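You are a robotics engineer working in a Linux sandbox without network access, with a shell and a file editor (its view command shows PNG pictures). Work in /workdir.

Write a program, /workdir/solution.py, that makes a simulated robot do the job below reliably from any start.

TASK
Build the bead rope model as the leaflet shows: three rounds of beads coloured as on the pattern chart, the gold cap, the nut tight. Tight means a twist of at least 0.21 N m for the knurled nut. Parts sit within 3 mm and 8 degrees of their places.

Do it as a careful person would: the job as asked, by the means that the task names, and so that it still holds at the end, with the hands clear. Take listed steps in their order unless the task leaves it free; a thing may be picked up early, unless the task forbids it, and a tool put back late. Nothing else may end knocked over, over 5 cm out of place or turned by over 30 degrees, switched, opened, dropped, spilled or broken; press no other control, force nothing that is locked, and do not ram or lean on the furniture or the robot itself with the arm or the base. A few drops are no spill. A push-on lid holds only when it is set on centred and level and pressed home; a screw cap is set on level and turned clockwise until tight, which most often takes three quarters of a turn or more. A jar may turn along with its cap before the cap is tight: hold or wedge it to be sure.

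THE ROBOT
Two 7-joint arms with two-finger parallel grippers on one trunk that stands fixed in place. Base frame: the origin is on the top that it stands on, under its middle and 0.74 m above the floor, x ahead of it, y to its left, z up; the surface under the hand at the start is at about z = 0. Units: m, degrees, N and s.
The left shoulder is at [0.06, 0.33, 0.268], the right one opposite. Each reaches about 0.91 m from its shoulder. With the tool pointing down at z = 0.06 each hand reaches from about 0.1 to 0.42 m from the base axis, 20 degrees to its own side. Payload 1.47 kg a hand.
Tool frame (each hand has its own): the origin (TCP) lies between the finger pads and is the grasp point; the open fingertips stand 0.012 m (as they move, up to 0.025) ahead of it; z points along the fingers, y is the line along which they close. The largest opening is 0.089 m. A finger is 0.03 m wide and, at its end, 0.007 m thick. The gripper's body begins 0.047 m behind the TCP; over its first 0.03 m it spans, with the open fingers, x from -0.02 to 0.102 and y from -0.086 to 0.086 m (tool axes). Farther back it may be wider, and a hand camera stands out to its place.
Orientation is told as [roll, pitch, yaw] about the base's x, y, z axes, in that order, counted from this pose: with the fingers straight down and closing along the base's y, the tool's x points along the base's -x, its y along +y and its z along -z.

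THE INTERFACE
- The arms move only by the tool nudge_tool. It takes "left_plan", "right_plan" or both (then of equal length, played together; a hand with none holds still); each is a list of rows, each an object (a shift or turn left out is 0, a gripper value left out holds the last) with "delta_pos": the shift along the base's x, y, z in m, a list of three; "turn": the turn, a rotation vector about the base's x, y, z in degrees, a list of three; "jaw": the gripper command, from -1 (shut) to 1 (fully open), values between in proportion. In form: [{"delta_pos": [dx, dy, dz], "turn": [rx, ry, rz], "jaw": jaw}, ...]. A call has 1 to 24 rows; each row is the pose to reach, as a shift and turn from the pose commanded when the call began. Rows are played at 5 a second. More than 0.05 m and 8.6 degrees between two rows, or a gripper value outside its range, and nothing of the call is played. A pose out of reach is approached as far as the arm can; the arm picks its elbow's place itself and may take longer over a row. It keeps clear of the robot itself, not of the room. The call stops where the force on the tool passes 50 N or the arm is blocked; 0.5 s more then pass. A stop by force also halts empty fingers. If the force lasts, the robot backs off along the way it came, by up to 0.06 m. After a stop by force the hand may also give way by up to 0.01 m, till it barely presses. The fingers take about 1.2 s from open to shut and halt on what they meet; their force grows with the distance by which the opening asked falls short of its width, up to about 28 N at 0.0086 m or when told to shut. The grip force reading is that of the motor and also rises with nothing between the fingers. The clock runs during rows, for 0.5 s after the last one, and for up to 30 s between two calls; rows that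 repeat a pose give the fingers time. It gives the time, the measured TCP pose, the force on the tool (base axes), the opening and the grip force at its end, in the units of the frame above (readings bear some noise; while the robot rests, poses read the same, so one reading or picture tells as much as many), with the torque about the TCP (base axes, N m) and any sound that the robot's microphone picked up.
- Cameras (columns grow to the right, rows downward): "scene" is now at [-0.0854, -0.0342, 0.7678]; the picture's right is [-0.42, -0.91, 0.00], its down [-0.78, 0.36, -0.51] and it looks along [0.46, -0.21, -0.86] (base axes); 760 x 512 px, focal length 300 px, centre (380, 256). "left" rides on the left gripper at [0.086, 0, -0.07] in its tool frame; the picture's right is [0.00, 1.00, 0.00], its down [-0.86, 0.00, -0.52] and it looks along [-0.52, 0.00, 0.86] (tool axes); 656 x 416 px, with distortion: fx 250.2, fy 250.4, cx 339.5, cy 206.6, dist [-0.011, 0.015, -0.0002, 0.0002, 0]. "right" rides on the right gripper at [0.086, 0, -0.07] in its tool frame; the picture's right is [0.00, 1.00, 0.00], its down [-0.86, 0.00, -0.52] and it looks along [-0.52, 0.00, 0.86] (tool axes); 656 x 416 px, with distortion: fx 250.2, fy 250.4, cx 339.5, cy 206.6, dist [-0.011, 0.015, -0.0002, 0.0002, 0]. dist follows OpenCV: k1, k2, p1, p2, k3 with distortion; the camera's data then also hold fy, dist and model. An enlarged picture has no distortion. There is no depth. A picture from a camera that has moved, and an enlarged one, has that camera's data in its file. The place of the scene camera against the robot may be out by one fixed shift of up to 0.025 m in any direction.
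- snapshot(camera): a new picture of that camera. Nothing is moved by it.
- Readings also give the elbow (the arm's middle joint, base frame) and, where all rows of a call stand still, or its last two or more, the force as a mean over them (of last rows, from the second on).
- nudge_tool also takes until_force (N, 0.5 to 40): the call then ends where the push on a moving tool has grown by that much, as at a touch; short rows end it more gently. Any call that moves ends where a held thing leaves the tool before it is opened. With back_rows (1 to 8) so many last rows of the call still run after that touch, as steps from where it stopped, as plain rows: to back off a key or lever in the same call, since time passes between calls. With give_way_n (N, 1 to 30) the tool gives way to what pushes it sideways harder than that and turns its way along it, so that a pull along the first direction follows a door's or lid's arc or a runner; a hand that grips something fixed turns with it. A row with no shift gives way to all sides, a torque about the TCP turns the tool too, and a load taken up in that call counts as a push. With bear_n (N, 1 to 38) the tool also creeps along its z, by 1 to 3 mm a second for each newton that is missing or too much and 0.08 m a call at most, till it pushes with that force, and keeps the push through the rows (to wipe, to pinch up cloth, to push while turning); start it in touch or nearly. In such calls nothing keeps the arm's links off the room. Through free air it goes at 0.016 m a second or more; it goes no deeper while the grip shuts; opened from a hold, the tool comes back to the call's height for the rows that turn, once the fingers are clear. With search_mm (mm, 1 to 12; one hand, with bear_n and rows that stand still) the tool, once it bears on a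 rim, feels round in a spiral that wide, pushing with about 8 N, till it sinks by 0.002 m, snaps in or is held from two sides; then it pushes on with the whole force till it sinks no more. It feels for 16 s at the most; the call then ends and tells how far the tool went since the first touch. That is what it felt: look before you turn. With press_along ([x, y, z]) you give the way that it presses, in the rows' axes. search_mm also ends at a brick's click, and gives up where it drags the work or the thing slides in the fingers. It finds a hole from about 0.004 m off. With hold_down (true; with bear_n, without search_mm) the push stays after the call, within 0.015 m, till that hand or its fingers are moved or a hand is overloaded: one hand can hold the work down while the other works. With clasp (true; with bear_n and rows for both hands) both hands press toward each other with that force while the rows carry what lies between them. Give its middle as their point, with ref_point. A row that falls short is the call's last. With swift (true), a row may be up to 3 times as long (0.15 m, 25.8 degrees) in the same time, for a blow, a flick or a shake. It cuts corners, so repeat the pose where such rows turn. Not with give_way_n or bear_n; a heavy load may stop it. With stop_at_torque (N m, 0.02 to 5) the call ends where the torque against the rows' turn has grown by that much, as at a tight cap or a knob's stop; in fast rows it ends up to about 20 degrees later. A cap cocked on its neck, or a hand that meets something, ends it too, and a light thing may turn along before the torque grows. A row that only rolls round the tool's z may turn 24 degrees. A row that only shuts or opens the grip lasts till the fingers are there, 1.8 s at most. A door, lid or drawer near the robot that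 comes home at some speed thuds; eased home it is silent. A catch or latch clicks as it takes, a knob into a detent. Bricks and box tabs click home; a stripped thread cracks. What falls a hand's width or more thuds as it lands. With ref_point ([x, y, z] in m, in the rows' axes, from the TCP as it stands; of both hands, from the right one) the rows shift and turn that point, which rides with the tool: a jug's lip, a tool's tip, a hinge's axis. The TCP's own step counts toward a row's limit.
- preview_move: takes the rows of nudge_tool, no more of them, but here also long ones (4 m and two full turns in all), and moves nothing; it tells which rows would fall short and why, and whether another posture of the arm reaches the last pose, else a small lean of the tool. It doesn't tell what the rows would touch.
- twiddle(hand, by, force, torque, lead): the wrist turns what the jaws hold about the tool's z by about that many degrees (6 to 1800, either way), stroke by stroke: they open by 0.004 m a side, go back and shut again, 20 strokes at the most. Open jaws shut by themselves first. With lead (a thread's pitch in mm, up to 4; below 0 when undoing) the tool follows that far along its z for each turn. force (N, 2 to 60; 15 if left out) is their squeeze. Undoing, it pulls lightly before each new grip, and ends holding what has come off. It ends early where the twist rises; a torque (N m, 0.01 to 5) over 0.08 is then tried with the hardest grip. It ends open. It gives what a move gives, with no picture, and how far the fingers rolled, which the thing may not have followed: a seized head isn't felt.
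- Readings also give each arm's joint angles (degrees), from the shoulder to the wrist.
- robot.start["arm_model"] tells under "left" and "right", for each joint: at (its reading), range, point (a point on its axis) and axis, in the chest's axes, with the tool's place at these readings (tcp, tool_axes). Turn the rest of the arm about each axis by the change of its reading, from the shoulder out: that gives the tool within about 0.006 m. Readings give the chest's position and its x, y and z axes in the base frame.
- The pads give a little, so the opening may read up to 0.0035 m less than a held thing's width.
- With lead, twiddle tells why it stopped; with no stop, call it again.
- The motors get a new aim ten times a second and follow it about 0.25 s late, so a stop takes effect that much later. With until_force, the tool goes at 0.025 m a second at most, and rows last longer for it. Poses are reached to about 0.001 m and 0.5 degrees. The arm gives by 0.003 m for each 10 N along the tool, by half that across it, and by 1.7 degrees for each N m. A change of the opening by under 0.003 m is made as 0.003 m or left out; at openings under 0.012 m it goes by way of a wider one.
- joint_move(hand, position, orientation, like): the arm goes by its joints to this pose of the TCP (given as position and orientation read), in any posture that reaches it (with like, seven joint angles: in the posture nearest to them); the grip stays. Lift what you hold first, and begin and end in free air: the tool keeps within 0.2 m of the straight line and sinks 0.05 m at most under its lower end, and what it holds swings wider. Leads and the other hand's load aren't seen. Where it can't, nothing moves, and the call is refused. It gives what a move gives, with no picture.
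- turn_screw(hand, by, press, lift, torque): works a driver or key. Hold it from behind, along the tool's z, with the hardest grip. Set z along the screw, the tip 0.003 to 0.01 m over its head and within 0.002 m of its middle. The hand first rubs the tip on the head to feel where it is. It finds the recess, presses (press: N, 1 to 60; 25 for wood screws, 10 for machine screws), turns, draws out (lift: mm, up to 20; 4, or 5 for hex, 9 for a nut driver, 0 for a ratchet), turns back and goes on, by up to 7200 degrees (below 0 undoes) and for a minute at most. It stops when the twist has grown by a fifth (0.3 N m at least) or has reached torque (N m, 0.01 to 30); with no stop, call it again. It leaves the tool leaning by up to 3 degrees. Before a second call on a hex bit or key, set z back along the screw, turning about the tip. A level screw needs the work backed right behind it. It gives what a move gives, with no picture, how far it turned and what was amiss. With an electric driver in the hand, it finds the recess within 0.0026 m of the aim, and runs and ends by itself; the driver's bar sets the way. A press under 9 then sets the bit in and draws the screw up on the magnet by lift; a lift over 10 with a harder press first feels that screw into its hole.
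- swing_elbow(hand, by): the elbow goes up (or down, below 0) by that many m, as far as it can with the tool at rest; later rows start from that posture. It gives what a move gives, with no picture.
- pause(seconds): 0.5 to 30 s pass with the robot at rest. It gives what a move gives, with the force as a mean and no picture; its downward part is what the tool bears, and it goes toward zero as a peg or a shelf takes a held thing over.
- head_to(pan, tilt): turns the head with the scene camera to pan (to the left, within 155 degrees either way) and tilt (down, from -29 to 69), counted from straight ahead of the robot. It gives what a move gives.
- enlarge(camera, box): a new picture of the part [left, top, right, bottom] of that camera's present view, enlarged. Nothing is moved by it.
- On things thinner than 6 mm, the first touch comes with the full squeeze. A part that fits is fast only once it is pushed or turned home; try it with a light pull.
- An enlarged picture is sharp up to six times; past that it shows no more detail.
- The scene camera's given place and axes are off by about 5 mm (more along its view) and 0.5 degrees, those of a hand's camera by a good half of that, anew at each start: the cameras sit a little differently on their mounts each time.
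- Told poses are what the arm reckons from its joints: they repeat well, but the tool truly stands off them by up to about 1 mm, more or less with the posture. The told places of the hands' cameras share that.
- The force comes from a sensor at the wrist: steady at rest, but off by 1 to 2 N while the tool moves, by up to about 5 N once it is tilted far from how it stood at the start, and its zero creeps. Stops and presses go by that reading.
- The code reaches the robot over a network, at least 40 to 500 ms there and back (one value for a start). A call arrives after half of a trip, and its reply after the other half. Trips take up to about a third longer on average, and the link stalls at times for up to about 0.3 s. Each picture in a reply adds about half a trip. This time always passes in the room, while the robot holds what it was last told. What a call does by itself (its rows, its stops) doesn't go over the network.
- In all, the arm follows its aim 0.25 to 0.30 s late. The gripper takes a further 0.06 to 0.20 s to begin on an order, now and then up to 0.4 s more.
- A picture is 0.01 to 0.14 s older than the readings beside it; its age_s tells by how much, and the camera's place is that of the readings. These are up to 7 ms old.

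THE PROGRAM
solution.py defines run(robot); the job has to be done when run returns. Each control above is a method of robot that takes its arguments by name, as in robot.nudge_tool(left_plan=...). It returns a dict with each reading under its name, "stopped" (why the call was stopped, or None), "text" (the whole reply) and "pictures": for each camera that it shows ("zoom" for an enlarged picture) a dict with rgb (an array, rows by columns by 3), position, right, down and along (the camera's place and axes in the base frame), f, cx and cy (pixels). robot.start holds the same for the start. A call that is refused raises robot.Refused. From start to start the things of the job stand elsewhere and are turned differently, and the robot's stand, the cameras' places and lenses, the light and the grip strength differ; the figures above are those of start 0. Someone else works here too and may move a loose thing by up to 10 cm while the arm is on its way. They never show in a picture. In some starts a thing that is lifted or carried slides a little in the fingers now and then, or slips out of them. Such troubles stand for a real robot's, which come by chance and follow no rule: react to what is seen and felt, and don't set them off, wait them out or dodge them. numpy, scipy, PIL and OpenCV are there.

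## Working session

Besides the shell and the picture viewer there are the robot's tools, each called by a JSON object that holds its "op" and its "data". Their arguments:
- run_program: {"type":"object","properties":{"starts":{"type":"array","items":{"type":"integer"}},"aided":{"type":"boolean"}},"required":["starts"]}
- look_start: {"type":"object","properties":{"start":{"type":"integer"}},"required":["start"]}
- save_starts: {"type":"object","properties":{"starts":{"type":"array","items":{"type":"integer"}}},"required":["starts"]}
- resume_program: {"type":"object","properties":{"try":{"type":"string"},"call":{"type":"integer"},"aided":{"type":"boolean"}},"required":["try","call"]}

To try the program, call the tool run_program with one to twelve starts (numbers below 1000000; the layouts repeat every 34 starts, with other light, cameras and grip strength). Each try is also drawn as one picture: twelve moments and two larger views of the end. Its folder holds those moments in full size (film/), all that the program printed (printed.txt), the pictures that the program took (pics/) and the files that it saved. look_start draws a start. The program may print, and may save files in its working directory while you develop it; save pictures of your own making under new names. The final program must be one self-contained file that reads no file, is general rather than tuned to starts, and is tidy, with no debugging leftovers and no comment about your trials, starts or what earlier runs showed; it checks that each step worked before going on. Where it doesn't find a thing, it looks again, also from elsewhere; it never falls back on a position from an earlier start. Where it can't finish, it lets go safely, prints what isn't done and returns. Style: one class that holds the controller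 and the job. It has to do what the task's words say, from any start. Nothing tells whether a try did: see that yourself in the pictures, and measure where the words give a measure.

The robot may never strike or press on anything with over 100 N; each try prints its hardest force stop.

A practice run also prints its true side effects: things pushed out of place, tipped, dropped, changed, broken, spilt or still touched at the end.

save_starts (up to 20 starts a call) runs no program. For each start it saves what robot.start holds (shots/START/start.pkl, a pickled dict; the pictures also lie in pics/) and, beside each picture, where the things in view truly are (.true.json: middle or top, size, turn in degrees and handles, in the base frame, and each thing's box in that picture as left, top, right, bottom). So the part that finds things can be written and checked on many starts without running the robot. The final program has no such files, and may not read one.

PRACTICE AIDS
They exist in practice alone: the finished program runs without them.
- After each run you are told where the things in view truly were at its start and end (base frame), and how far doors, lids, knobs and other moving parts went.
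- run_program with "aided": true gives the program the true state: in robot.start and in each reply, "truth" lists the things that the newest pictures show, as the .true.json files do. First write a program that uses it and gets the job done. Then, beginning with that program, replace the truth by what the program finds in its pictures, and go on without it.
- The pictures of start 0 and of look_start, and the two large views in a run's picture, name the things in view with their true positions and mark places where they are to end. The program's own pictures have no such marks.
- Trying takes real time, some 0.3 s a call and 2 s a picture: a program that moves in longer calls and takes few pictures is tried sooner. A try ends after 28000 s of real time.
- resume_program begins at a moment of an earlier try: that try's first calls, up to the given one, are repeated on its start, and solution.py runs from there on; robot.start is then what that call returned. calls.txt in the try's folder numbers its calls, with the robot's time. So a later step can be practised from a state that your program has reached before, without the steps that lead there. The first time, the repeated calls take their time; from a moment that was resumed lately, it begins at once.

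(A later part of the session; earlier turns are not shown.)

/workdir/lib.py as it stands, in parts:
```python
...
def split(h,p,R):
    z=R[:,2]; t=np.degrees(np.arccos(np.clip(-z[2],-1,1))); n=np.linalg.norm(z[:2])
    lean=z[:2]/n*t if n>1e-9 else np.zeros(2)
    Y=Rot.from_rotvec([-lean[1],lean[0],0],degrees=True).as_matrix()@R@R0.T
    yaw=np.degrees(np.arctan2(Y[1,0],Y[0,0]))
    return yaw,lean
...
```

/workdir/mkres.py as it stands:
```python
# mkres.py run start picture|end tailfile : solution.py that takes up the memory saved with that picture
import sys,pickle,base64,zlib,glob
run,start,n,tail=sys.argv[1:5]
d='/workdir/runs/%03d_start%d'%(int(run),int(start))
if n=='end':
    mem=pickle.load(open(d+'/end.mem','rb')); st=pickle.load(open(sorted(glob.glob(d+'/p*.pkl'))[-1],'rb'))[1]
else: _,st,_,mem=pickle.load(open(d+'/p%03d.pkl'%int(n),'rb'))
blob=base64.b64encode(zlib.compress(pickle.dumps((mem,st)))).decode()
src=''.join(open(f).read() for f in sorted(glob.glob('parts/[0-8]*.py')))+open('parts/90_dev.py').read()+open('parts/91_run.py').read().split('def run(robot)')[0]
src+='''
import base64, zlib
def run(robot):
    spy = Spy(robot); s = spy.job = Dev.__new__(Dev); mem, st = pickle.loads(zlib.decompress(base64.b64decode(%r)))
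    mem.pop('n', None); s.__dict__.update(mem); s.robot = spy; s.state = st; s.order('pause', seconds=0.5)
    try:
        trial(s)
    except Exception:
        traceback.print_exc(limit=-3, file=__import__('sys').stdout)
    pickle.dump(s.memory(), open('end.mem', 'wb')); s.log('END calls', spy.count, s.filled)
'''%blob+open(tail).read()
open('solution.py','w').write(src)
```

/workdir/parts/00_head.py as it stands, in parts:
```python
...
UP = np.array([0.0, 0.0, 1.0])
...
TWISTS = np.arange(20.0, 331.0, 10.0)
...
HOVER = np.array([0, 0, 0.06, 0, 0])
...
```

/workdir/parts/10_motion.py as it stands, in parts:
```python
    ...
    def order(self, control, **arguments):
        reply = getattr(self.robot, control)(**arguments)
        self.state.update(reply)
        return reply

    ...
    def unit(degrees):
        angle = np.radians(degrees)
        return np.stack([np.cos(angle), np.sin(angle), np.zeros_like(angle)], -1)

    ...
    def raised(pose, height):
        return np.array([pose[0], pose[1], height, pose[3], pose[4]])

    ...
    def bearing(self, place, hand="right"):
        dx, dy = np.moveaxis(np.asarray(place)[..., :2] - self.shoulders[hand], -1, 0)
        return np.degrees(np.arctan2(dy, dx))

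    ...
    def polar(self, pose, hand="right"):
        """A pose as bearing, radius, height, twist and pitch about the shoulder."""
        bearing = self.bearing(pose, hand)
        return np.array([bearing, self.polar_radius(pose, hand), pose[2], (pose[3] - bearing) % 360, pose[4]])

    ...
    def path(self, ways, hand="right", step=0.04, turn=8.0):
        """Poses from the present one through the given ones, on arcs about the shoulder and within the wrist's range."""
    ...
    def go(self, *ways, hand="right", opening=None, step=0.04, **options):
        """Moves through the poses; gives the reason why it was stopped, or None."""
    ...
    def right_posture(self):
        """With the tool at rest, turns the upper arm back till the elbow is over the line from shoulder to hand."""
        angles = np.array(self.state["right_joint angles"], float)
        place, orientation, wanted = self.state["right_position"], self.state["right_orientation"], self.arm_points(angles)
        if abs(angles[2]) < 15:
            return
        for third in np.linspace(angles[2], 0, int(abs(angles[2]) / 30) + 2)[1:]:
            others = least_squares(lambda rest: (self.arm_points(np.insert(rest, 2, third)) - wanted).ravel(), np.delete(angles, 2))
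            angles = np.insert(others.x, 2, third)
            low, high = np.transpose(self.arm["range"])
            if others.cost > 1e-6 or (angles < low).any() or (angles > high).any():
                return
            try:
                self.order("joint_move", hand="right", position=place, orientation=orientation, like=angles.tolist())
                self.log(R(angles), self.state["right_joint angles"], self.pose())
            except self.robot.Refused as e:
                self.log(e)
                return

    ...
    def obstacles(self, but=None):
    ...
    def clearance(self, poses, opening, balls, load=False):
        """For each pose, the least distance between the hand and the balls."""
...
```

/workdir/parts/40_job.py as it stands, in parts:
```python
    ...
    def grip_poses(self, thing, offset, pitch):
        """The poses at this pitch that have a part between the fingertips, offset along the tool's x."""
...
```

View /workdir/v/a.png

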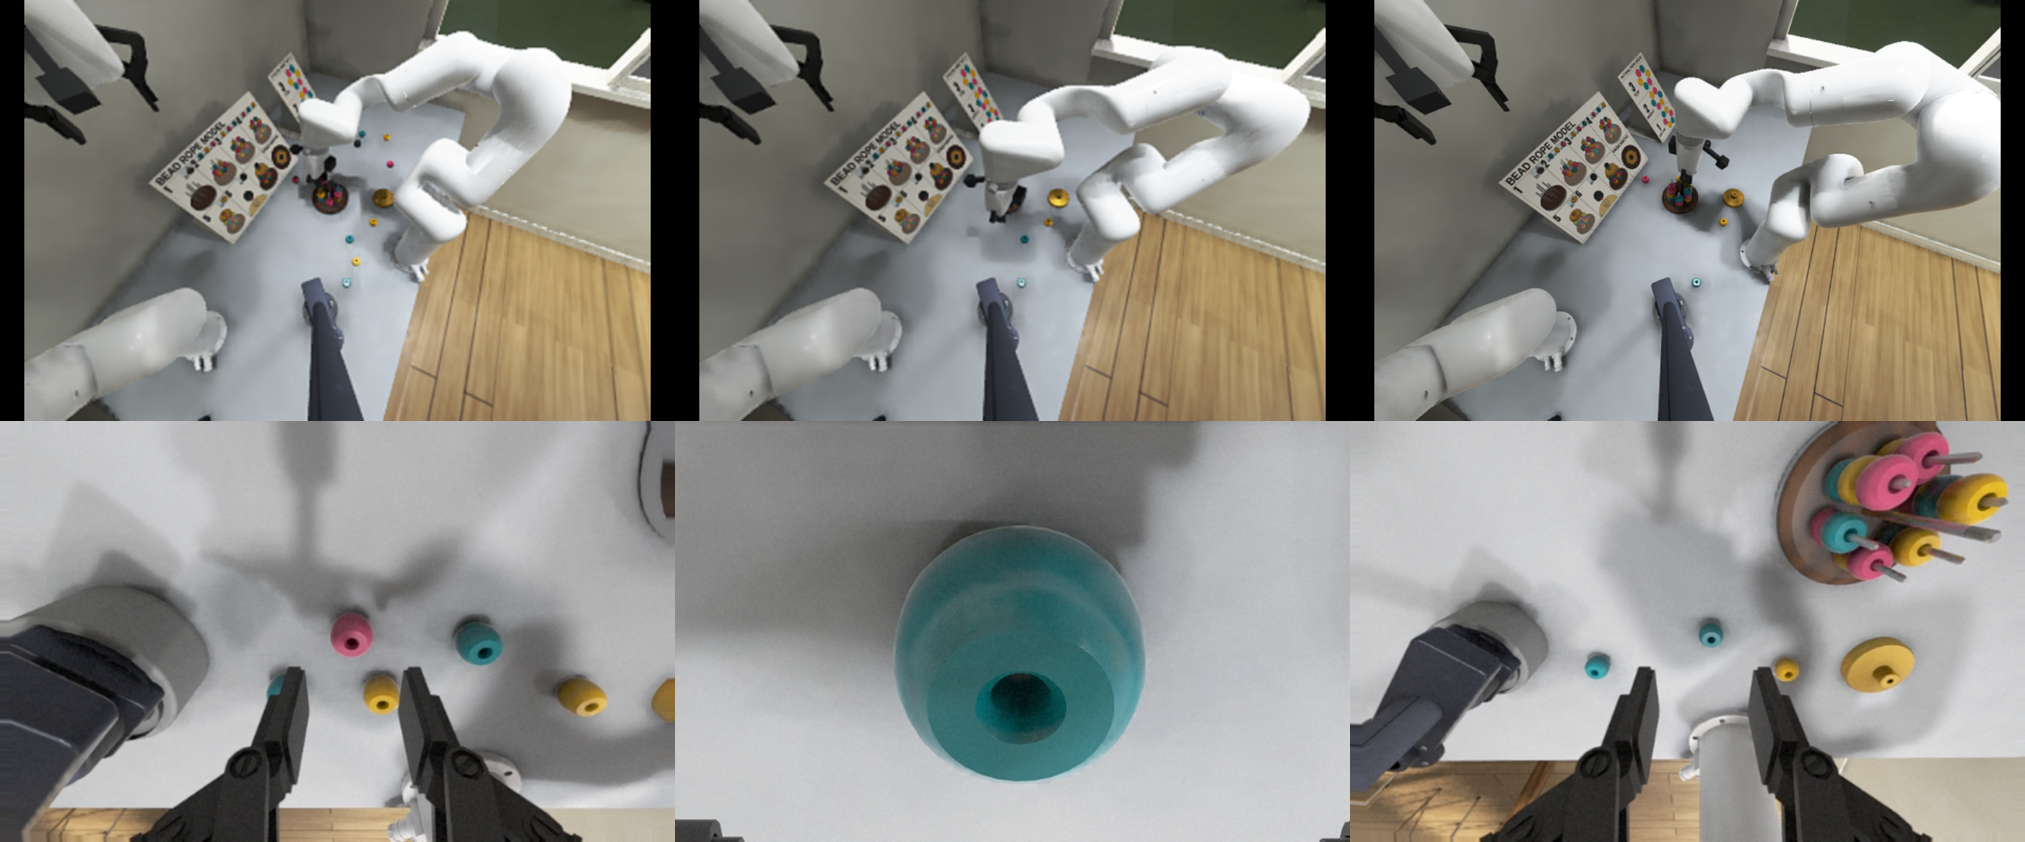

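```bash
cd /workdir && cat > tr.py <<'E'
def trial(s):
    s.arm = s.robot.start['arm_model']['right']
    def P(b, r, z, tw, p): return np.array([*(s.shoulders['right'] + r * s.unit(b)[:2]), z, b + tw, p])
    s.go(s.raised(s.pose(), 0.25))
    s.go(P(-20, 0.5, 0.25, 300, 0)); s.right_posture(); s.go(P(-20, 0.5, 0.25, 180, 0)); s.right_posture()
    s.go(P(50, 0.3, 0.2, 180, 0)); s.right_posture()
    s.things = []
    balls = s.obstacles()
    for pan in (-20, 150):
      s.order('head_to', pan=pan, tilt=60)
      for place in ((0.046, -0.10), (0.079, 0.05), (0.025, -0.195), (0.06, -0.23)):
        if pan == -20 and place[1] < -0.15: continue
        print(pan, place, s.bearing(np.array(place)))
        th = SimpleNamespace(kind='teal', place=np.array([*place, 0.012]), axis=UP)
        for p in (-30, -15, 0, 15, 30):
            line = ''
            W = s.workable; s.workable = lambda x: x; poses = s.grip_poses(th, 0, p)[1::3]; s.workable = W
            for pose in poses:
                gap = s.clearance([pose], 0.044, balls)[0]
                if not len(W(pose[None])): line += '    w  '; continue
                if gap < -0.01: line += '    g  '; continue
                a = s.polar(pose); up = pose + HOVER
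                far = up + np.r_[0.1, 0, 0.03, 0, 0]
                rows = s.path([P(50, 0.3, 0.2, a[3], p), far, up, pose], step=0.15, turn=35)
                t = s.robot.preview_move(right_plan=s.rows(rows))['text']
                k = len(rows) - int(t.split('row ')[1].split(',')[0].split(' ')[0]) if 'short' in t else 0
                line += ' %2d:' % (gap * 1e3) + ('ok ' if 'every row' in t else ('b' if 'body' in t else 'j' if 'joint' in t else '?') + ('A' if 'another posture' in t else '-') + str(k))
            print('   %3d' % p, line)
    print(TWISTS[1::3])
E
sed -i '/self.log(R(angles)/d;/self.log(e)/d;s/except self.robot.Refused as e:/except self.robot.Refused:/' parts/10_motion.py; python3 mkres.py 11 13 51 tr.py
```

```text
(no output)
```

{"op": "resume_program", "data": {"try": "011_start13", "call": 193}}

```text
start 13: the program crashed; ended at 261 s after 64 calls; force stops 0; side effects: none; picture: runs/015_start13/film.png
truly, at the start (base frame, m): pin stand middle [0.358, -0.162, 0.068], turned 35.0 degrees; pink model bead middle [0.406, -0.327, 0.011], turned 111.0 degrees; yellow model bead middle [0.208, -0.268, 0.011], turned 36.0 degrees; teal model bead middle [0.508, -0.334, 0.011], turned 19.0 degrees; pink model bead middle [0.152, 0.009, 0.011], turned -56.0 degrees; yellow model bead middle [0.099, -0.156, 0.011], turned -45.0 degrees; teal model bead middle [0.618, -0.408, 0.011], turned -112.0 degrees; teal model bead middle [0.5, -0.405, 0.011], turned -53.0 degrees; pink model bead middle [0.561, -0.179, 0.011], turned -26.0 degrees; yellow model bead middle [0.384, -0.012, 0.011], turned 7.0 degrees; teal model bead middle [0.179, -0.166, 0.011], turned 124.0 degrees; pink model bead middle [0.422, -0.446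, 0.011], turned -3.0 degrees; yellow model bead middle [0.487, -0.206, 0.011], turned 37.0 degrees; yellow model bead middle [0.561, -0.5, 0.011], turned -154.0 degrees; teal model bead middle [0.252, 0.132, 0.011], turned -126.0 degrees; pink model bead middle [0.123, -0.099, 0.011], turned -102.0 degrees
truly, at the end (base frame, m): pin stand middle [0.358, -0.162, 0.068], turned 35.0 degrees; pink model bead middle [0.388, -0.176, 0.037], turned 133.0 degrees; yellow model bead middle [0.208, -0.268, 0.011], turned 36.0 degrees; teal model bead middle [0.354, -0.128, 0.037], turned 66.0 degrees; pink model bead middle [0.152, 0.009, 0.011], turned -56.0 degrees; yellow model bead middle [0.099, -0.156, 0.011], turned -45.0 degrees; teal model bead middle [0.618, -0.408, 0.011], turned -112.0 degrees; teal model bead middle [0.5, -0.405, 0.011], turned -53.0 degrees; pink model bead middle [0.328, -0.148, 0.037], turned -18.0 degrees; yellow model bead middle [0.385, -0.143, 0.037], turned 41.0 degrees; teal model bead middle [0.179, -0.166, 0.011], turned 124.0 degrees; pink model bead middle [0.422, -0.446, 0.011], turned -3.0 degrees; yellow model bead middle [0.331, -0.181, 0.037], turned 47.0 degrees; teal model bead middle [0.252, 0.132, 0.011], turned -126.0 degrees; pink model bead middle [0.123, -0.099, 0.011], turned -102.0 degrees; yellow model bead middle [0.242, 0.022, 0.011], turned 49.0 degrees
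   g      w      w      w      w      w      w      w      w      w      g  
[ 30.  60.  90. 120. 150. 180. 210. 240. 270. 300. 330.]
Traceback (most recent call last):
  File "solution.py", line 1351, in run
    pickle.dump(s.memory(), open('end.mem', 'wb')); s.log('END calls', spy.count, s.filled)
                ~~~~~~~~^^
  File "solution.py", line 1288, in memory
    return {k: copy.deepcopy(v) for k, v in self.__dict__.items() if k not in ('robot', 'state')}
               ~~~~~~~~~~~~~^^^
  File "solution.py", line 1310, in __getattr__
    f = getattr(self._r, name)
                ^^^^^^^
  File "solution.py", line 1310, in __getattr__
    f = getattr(self._r, name)
                ^^^^^^^
  File "solution.py", line 1310, in __getattr__
    f = getattr(self._r, name)
                ^^^^^^^
RecursionError: maximum recursion depth exceeded
```

```bash
cd /workdir; ls; cat runs/015_start13/printed.txt | cut -c1-260 | tail -80
```

```text
ba.pkl
ba.py
ba2.py
e5.npy
ld.py
lib.py
m1.py
m2.py
m3.py
m4.py
m5.py
m6.py
m7.py
mk.sh
mkres.py
mont.py
off.py
parts
pics
runs
sh.py
shots
solution.py
start0
survey.pkl
t1.py
t1b.py
t2.py
t3.py
t4.py
t5.py
t6.py
t7.py
t8.py
t9.py
tr.py
v
-20 (0.046, -0.1) 93.48327146899767
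   -30     w      w    6:ok  -5:ok     g      g      g      g      g      w      w  
   -15     w      w   -2:ok  -5:ok     g      g      g      g      g      w      w  
     0  12:ok  -4:ok  -6:ok  -5:ok  -7:ok     g      g   -4:ok  -6:ok  -5:ok  -7:bA1
    15     g      g      g      w      w      w      w      w   -2:ok  -5:ok     g  
    30     g      g      g      w      w      w      w      w    6:ok  -5:ok     g  
-20 (0.079, 0.05) 87.13759477388825
   -30     g   -4:ok  12:ok  25:ok     g      g      g      g      g      g      g  
   -15     g      g    8:ok  24:ok   6:ok     g      g      g      g      g      g  
     0     g      g      g   -2:ok     g      g      g      g      g      g      g  
    15     g      g      g      g      g      g      g      g      g      g      g  
    30     g      g      g      g      g      g      g   -4:ok     g      g      g  
150 (0.046, -0.1) 93.48327146899767
   -30     w      w    6:ok  -5:ok     g      g      g      g      g      w      w  
   -15     w      w   -2:ok  -5:ok     g      g      g      g      g      w      w  
     0  12:ok  -4:ok  -6:ok  -5:ok  -7:ok     g      g   -4:ok  -6:ok  -5:ok  -7:bA1
    15     g      g      g      w      w      w      w      w   -2:ok  -5:ok     g  
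    30     g      g      g      w      w      w      w      w    6:ok  -5:ok     g  
150 (0.079, 0.05) 87.13759477388825
   -30     g   -4:ok  12:ok  25:ok     g      g      g      g      g      g      g  
   -15     g      g    8:ok  24:ok   6:ok     g      g      g      g      g      g  
     0     g      g      g   -2:ok     g      g      g      g      g      g      g  
    15     g      g      g      g      g      g      g      g      g      g      g  
    30     g      g      g      g      g      g      g   -4:ok     g      g      g  
150 (0.025, -0.195) 104.53445508054013
   -30     w      w      w   25:ok     g      g      g      g      w      w      w  
   -15     w      w      w      w      w      w      w      w      w      w      w  
     0     w      w      w      w      w      w      w      w      w      w      w  
    15     w      w      w      w      w      w      w      w      w      w      w  
    30     g      g      w      w      w      w      w      w      w   12:ok     g  
150 (0.06, -0.23) 90.0
   -30     w      w      w      w    8:ok     g      g      w      w      w      w  
   -15     w      w      w      w      w      w      w      w      w      w      w  
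     0     w      w      w      w      w      w      w      w      w      w      w  
    15     w      w      w      w      w      w      w      w      w      w      w  
    30     g      w      w      w      w      w      w      w      w      w      g  
[ 30.  60.  90. 120. 150. 180. 210. 240. 270. 300. 330.]
Traceback (most recent call last):
  File "solution.py", line 1351, in run
    pickle.dump(s.memory(), open('end.mem', 'wb')); s.log('END calls', spy.count, s.filled)
                ~~~~~~~~^^
  File "solution.py", line 1288, in memory
    return {k: copy.deepcopy(v) for k, v in self.__dict__.items() if k not in ('robot', 'state')}
               ~~~~~~~~~~~~~^^^
  File "solution.py", line 1310, in __getattr__
    f = getattr(self._r, name)
                ^^^^^^^
  File "solution.py", line 1310, in __getattr__
    f = getattr(self._r, name)
                ^^^^^^^
  File "solution.py", line 1310, in __getattr__
    f = getattr(self._r, name)
                ^^^^^^^
RecursionError: maximum recursion depth exceeded
```

```bash
cd /workdir; cat parts/00_head.py parts/10_motion.py
```

```text
"""Builds the bead rope model: three rounds of beads as on the chart, the gold cap and the nut.

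The right hand does the work and is guided by its own camera. A pose is [x, y, z, yaw, pitch] of
the TCP (m, degrees); a positive pitch raises the hand's camera side.
"""
from types import SimpleNamespace

import cv2
import numpy as np
from scipy.optimize import least_squares, minimize
from scipy.spatial import ConvexHull
from scipy.spatial.transform import Rotation

UP = np.array([0.0, 0.0, 1.0])
FINGERS_DOWN = np.diag([-1.0, 1.0, -1.0])

# The arms. A twist is the hand's yaw counted from its bearing as seen from the shoulder.
TWISTS = np.arange(20.0, 331.0, 10.0)
WRIST_BACK, WRIST_RANGE = 0.247, (0.215, 0.70)
LEFT_PARKED = np.array([0.27, 0.17, 0.55, 20.0, 0.0])
LOOKOUTS = [(0.42, -0.27, 0.36), (0.28, -0.12, 0.36), (0.45, -0.48, 0.36)]
TRAVEL_HEIGHTS = (0.19, 0.24, 0.30, 0.36)
HOVER = np.array([0, 0, 0.06, 0, 0])
SPARE_OPENING = 0.015

# The stand: a wooden disc with six pins round a rod. Shapes are solids of revolution, as (radius, height) pairs.
STAND_SHAPE = [(0.0677, 0.012), (0.0677, 0.02), (0.057, 0.028)]
STAND_RADIUS, STAND_FLOOR = 0.068, 0.026
PIN_RING, PIN_RADIUS, PIN_TOP = 0.033, 0.0025, 0.102
ROD_RADIUS, ROD_TOP = 0.003, 0.135
CAP_SEAT = 0.092

# The parts. A part's middle lies on its axis, at the height `middle` over its foot; it is gripped there, where it is
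# `width` wide, with the fingertips `depth` lower. Its rings are the circles that show as edges on its top.
BEAD = SimpleNamespace(radius=0.0144, height=0.022, middle=0.011, width=0.0288, depth=0.0065,
                       shape=[(0.0144 - 0.0042 * abs(t) ** 2.7, 0.011 * (t + 1)) for t in np.linspace(-1, 1, 11)],
                       rings=[(0.0102, 0.0222), (0.0049, 0.0222)])
CAP = SimpleNamespace(radius=0.0405, height=0.035, middle=0.029, width=0.022, depth=0.006,
                      shape=[(0.0403, 0.001), (0.0405, 0.007), (0.038, 0.0158)],
                      rings=[(0.0379, 0.0158), (0.01, 0.0351), (0.0038, 0.0351)])
NUT = SimpleNamespace(radius=0.0153, height=0.026, middle=0.011, width=0.0306, depth=0.007,
                      shape=[(0.01, 0), (0.0151, 0.005), (0.0151, 0.0161), (0.0122, 0.0237), (0.006, 0.0255)], rings=[])
COLOURS = ("pink", "yellow", "teal")
PARTS = dict(dict.fromkeys(COLOURS, BEAD), cap=CAP, nut=NUT)
HUES = {"pink": (-45, 0), "yellow": (31, 68), "teal": (160, 205), "wood": (8, 30)}
BLOB_HEIGHT = 0.012

# The two leaning boards. Marks are (across, up, half width, half height, brightness) of their drawings.
BOARD_LEAN, BOARD_HEIGHT, BOARD_DEPTH = np.radians(60), 0.30, 0.2
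CHART_DOTS = np.array([[(0.0275 + 0.0303 * np.cos(k * np.pi / 3), 0.0536 + 0.0923 * row + 0.0303 * np.sin(k * np.pi / 3))
                        for k in range(6)] for row in range(3)])
BOARDS = {
    "chart": (0.17, [(u, v, 0.014, 0.014, 0.25) for u, v in CHART_DOTS.reshape(-1, 2)]
              + [(-0.055, v, 0.008, 0.015, 0.4) for v in CHART_DOTS[:, 0, 1] + 0.012]),
    "leaflet": (0.42, [(-0.153, 0.183, 0.043, 0.031, 0.15), (-0.051, 0.19, 0.043, 0.037, 0.4),
                       (0.052, 0.195, 0.04, 0.042, 0.4), (0.153, 0.197, 0.038, 0.044, 0.4),
                       (-0.152, 0.062, 0.036, 0.045, 0.4), (-0.051, 0.074, 0.018, 0.018, 0.15),
                       (-0.051, 0.015, 0.045, 0.03, 0.5), (0.052, 0.066, 0.044, 0.046, 0.15),
                       (0.154, 0.071, 0.046, 0.046, 0.15)]),
}


class BeadRope:
    """The controller and the job."""

    def __init__(self, robot):
        self.robot, self.state = robot, dict(robot.start)
        self.arm = robot.start["arm_model"]["right"]
        self.shoulders = {hand: np.array(robot.start["arm_model"][hand]["point"][0][:2]) for hand in ("left", "right")}
        self.lenses = {hand: self.lens_of(robot.start["pictures"][hand], hand) for hand in ("left", "right")}
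        self.mount = {hand: np.zeros(6) for hand in ("left", "right")}
        self.white, self.calibrated, self.stand_sure = {}, False, False
        self.boards, self.stand, self.things, self.visited = {}, None, [], []
        self.plan, self.filled = None, [0] * 6
        self.capped, self.tight, self.held = False, False, None

    # ------------------------------------------------------------------ moving

    def order(self, control, **arguments):
        reply = getattr(self.robot, control)(**arguments)
        self.state.update(reply)
        return reply

    def tool(self, hand="right"):
        """The measured place and axes of a hand's TCP."""
        turn = Rotation.from_euler("xyz", self.state[hand + "_orientation"], degrees=True)
        return np.array(self.state[hand + "_position"], float), turn.as_matrix() @ FINGERS_DOWN

    def pose(self, hand="right"):
        _, pitch, yaw = self.state[hand + "_orientation"]
        return np.array([*self.state[hand + "_position"], yaw, pitch])

    def width(self, hand="right"):
        return self.state[hand + "_gripper_width"]

    @staticmethod
    def unit(degrees):
        angle = np.radians(degrees)
        return np.stack([np.cos(angle), np.sin(angle), np.zeros_like(angle)], -1)

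    @staticmethod
    def axes_of(poses):
        return Rotation.from_euler("yz", np.asarray(poses)[..., [4, 3]], degrees=True).as_matrix() @ FINGERS_DOWN

    @staticmethod
    def raised(pose, height):
        return np.array([pose[0], pose[1], height, pose[3], pose[4]])

    @staticmethod
    def fingertip(width):
        """How far the fingertips stand ahead of the TCP at this opening."""
        return np.sqrt(0.055 ** 2 - (width / 2 - 0.009) ** 2) - 0.0299

    def bearing(self, place, hand="right"):
        dx, dy = np.moveaxis(np.asarray(place)[..., :2] - self.shoulders[hand], -1, 0)
        return np.degrees(np.arctan2(dy, dx))

    def polar_radius(self, place, hand="right"):
        return np.linalg.norm(place[..., :2] - self.shoulders[hand], axis=-1)

    def polar(self, pose, hand="right"):
        """A pose as bearing, radius, height, twist and pitch about the shoulder."""
        bearing = self.bearing(pose, hand)
        return np.array([bearing, self.polar_radius(pose, hand), pose[2], (pose[3] - bearing) % 360, pose[4]])

    def workable(self, poses):
        """Those of the poses that have the wrist within its range."""
        wrist = self.polar_radius(poses[:, :3] - WRIST_BACK * self.axes_of(poses)[:, :, 2])
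        twist = (poses[:, 3] - self.bearing(poses)) % 360
        return poses[(wrist > WRIST_RANGE[0]) & (wrist < WRIST_RANGE[1]) & (twist > TWISTS[0] - 5) & (twist < TWISTS[-1] + 5)]

    def path(self, ways, hand="right", step=0.04, turn=8.0):
        """Poses from the present one through the given ones, on arcs about the shoulder and within the wrist's range."""
        poses, start = [], self.polar(self.pose(hand), hand)
        for way in ways:
            end = self.polar(way, hand)
            bearing, radius, height, twist, pitch = end - start
            length = np.linalg.norm([np.radians(bearing) * max(start[1], end[1]), radius, height])
            count = int(np.ceil(max(length / step, np.hypot(bearing + twist, pitch) / turn, 1)))
            for bearing, radius, height, twist, pitch in np.linspace(start, end, count + 1)[1:]:
                poses.append([*(self.shoulders[hand] + radius * self.unit(bearing)[:2]), height, bearing + twist, pitch])
            start = end
        return np.array(poses)

    def rows(self, poses, hand="right", opening=None):
        place, axes = self.tool(hand)
        turns = Rotation.from_matrix(self.axes_of(poses) @ axes.T).as_rotvec(degrees=True)
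        jaw = {} if opening is None else {"jaw": self.jaw(opening)}
        return [{"delta_pos": (pose[:3] - place).tolist(), "turn": turn.tolist(), **jaw} for pose, turn in zip(poses, turns)]

    @staticmethod
    def jaw(opening):
        return float(np.clip(opening / 0.0445 - 1, -1, 1))

    def go(self, *ways, hand="right", opening=None, step=0.04, **options):
        """Moves through the poses; gives the reason why it was stopped, or None."""
        poses = self.path(ways, hand, step)
        for part in np.array_split(poses, int(np.ceil(len(poses) / 22))):
            stopped = self.order("nudge_tool", **{hand + "_plan": self.rows(part, hand, opening)}, **options)["stopped"]
            if stopped:
                return stopped
        return None

    def arm_points(self, angles):
        """The TCP and a point on each of the tool's axes, at these joint angles of the right arm."""
        points = self.arm["tcp"] + 0.2 * np.vstack([np.zeros(3), self.arm["tool_axes"]])
        for point, axis, change in list(zip(self.arm["point"], self.arm["axis"], angles - np.array(self.arm["at"])))[::-1]:
            points = point + Rotation.from_rotvec(np.multiply(axis, change), degrees=True).apply(points - point)
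        return points

    def right_posture(self):
        """With the tool at rest, turns the upper arm back till the elbow is over the line from shoulder to hand."""
        angles = np.array(self.state["right_joint angles"], float)
        place, orientation, wanted = self.state["right_position"], self.state["right_orientation"], self.arm_points(angles)
        if abs(angles[2]) < 15:
            return
        for third in np.linspace(angles[2], 0, int(abs(angles[2]) / 30) + 2)[1:]:
            others = least_squares(lambda rest: (self.arm_points(np.insert(rest, 2, third)) - wanted).ravel(), np.delete(angles, 2))
            angles = np.insert(others.x, 2, third)
            low, high = np.transpose(self.arm["range"])
            if others.cost > 1e-6 or (angles < low).any() or (angles > high).any():
                return
            try:
                self.order("joint_move", hand="right", position=place, orientation=orientation, like=angles.tolist())
            except self.robot.Refused:
                return

    def settle(self, pose):
        """Goes to a pose close by, exactly."""
        for _ in range(4):
            stopped = self.go(pose, pose, step=0.01)
            if stopped or np.linalg.norm(self.pose()[:2] - pose[:2]) < 0.00035:
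                return stopped
        return None

    def set_opening(self, opening, hand="right"):
        self.order("nudge_tool", **{hand + "_plan": [{"jaw": self.jaw(opening)}] * 2})

    def in_reach(self, ways, hand="right"):
        poses = self.path(ways, hand, step=0.15, turn=35)
        return "every row is in reach" in self.robot.preview_move(**{hand + "_plan": self.rows(poses, hand)})["text"]

    # ------------------------------------------------------------------ keeping clear

    @classmethod
    def solid(cls, shape, count=60):
        """Points on the circles of a solid of revolution."""
        circle = cls.unit(np.arange(count) * 360 / count)
        return np.concatenate([radius * circle + height * UP for radius, height in shape])

    @staticmethod
    def balls(points, radius):
        points = np.reshape(points, (-1, 3))
        return np.column_stack([points, np.full(len(points), radius)])

    def pin_foot(self, pin):
        """Where a pin stands on the desk's plane; no pin means the centre rod."""
        middle = self.stand * [1, 1, 0]
        return middle if pin is None else middle + PIN_RING * self.unit(self.stand[2] + 60.0 * pin)

    def bead_seat(self, pin, level):
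        return self.pin_foot(pin) + UP * (STAND_FLOOR + (level + 0.5) * BEAD.height)

    def stand_balls(self):
        """Balls (x, y, z, radius) that cover the stand and what is on it."""
        middle = self.pin_foot(None)
        balls = [self.balls(middle + self.solid([(0.056, 0.016)], 24), 0.014)]
        for pin, top, radius in [(pin, PIN_TOP, PIN_RADIUS) for pin in range(6)] + [(None, ROD_TOP, ROD_RADIUS)]:
            balls.append(self.balls(self.pin_foot(pin) + np.arange(top - radius, STAND_FLOOR, -0.004)[:, None] * UP, radius))
        balls.append(self.balls([self.bead_seat(pin, level) for pin in range(6) for level in range(self.filled[pin])],
                                BEAD.radius))
        if self.capped:
            balls.append(self.balls(middle + self.solid([(CAP.radius - 0.008, 0.102)], 18), 0.009))
        return np.vstack(balls)

    def room_balls(self):
        """Balls that cover the boards, the robot's columns and a fence round the part of the desk known to be free."""
        balls = [self.balls(np.append(foot, 0) + np.arange(0, 0.3, 0.03)[:, None] * UP, radius)
                 for foot, radius in ((self.shoulders["right"], 0.062), (np.zeros(2), 0.05))]
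        known = [self.shoulders["right"], np.zeros(2)] + [thing.place[:2] for thing in self.things] + list(self.visited)
        for name, pose in self.boards.items():
            half = BOARDS[name][0] / 2
            spots = np.stack(np.meshgrid(np.linspace(-half, half, int(half / 0.01)), np.linspace(0, BOARD_HEIGHT, 16)), -1)
            face = self.board_points(pose, spots.reshape(-1, 2)).reshape(16, -1, 3)
            behind = face[::2, [0, -1], None] + np.linspace(0, 1, 8)[:, None] * self.unit(pose[2] + 90) * (
                BOARD_DEPTH * (1 - np.linspace(0, 0.75, 8)))[:, None, None, None]
            balls += [self.balls(face, 0.012), self.balls(behind, 0.012)]
            known += list(self.board_corners(name)[:, :2])
        corners = (np.array(known)[:, None] + 0.125 * self.unit(np.arange(0, 360, 15.0))[:, :2]).reshape(-1, 2)
        corners = corners[ConvexHull(corners).vertices]
        fence = np.concatenate([np.linspace(a, b, int(np.linalg.norm(b - a) / 0.03) + 1, endpoint=False)
                                for a, b in zip(corners, np.roll(corners, -1, 0))])
        balls += [self.balls(np.column_stack([fence, np.full(len(fence), z)]), 0.04) for z in np.arange(0.02, 0.45, 0.06)]
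        return np.vstack(balls)

    def obstacles(self, but=None):
        balls = [self.room_balls()] + ([] if self.stand is None else [self.stand_balls()])
        for thing in self.things:
            foot = thing.place * [1, 1, 0]
            if thing.kind == "cap":
                balls.append(self.balls(foot + self.solid([(CAP.radius - 0.007, 0.007)], 18), 0.008))
            if thing is not but:
                balls.append(self.balls(foot + UP * PARTS[thing.kind].middle, PARTS[thing.kind].width / 2 + 0.001))
        return np.vstack(balls)

    def clearance(self, poses, opening, balls, load=False):
        """For each pose, the least distance between the hand and the balls."""
        face, tip = opening / 2, self.fingertip(opening)
        boxes = [(-0.016, 0.016, face, face + 0.008 + 0.41 * back, tip - back - 0.005, tip - back)
                 for back in np.arange(0, 0.04, 0.005)]
        boxes += [(-0.019, 0.019, 0.01, face + 0.022, tip - 0.05, tip - 0.04), (-0.02, 0.02, 0.01, face + 0.042, -0.09, tip - 0.05),
                  (-0.02, 0.02, -0.05, 0.05, -0.077, -0.047), (-0.04, 0.04, -0.055, 0.055, -0.17, -0.077),
                  (-0.046, 0.046, -0.046, 0.046, -0.3, -0.17), (0.0, 0.11, -0.02, 0.02, -0.13, -0.055)]
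        if load:
            radius = PARTS[self.held.kind].radius
            x, _, z = self.held.middle
            boxes.append((x - radius, x + radius, -radius, radius, z, z + PARTS[self.held.kind].middle))
        low, high = np.array(boxes)[:, ::2], np.array(boxes)[:, 1::2]
        gaps = []
        for pose in poses:
            axes = self.axes_of(pose)
            local = (balls[:, :3] - pose[:3]) @ axes
            near = (np.hypot(local[:, 0], local[:, 1]) < 0.14 + balls[:, 3]) & (local[:, 2] < 0.08 + balls[:, 3])
            local = local[near, None]
            local[..., 1] = np.abs(local[..., 1])
            outside = np.linalg.norm(np.maximum(np.maximum(low - local, local - high), 0), axis=2)
            gaps.append((outside - balls[near, 3:]).min(initial=0.025))
        return np.array(gaps)

    def route(self, goal, opening):
        """Poses that lead to the goal over everything on the desk, as low as is safe; None if there are none."""
        def within_range(pose, height):
            bearing, radius = self.polar(pose)[:2]
            place = self.shoulders["right"] + np.clip(radius, 0.27, 0.66) * self.unit(bearing)[:2]
            return np.array([*place, max(height, pose[2]), *pose[3:]])

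        start, balls, load = self.pose(), self.obstacles(), self.held is not None
        needed = min(0.012, self.clearance(np.array([start, goal]), opening, balls, load).min() - 0.003)
        for height in TRAVEL_HEIGHTS:
            ways = [within_range(start, height), within_range(goal, height), goal]
            if self.clearance(self.path(ways, step=0.02), opening, balls, load).min() > needed:
                return ways
        return None
```

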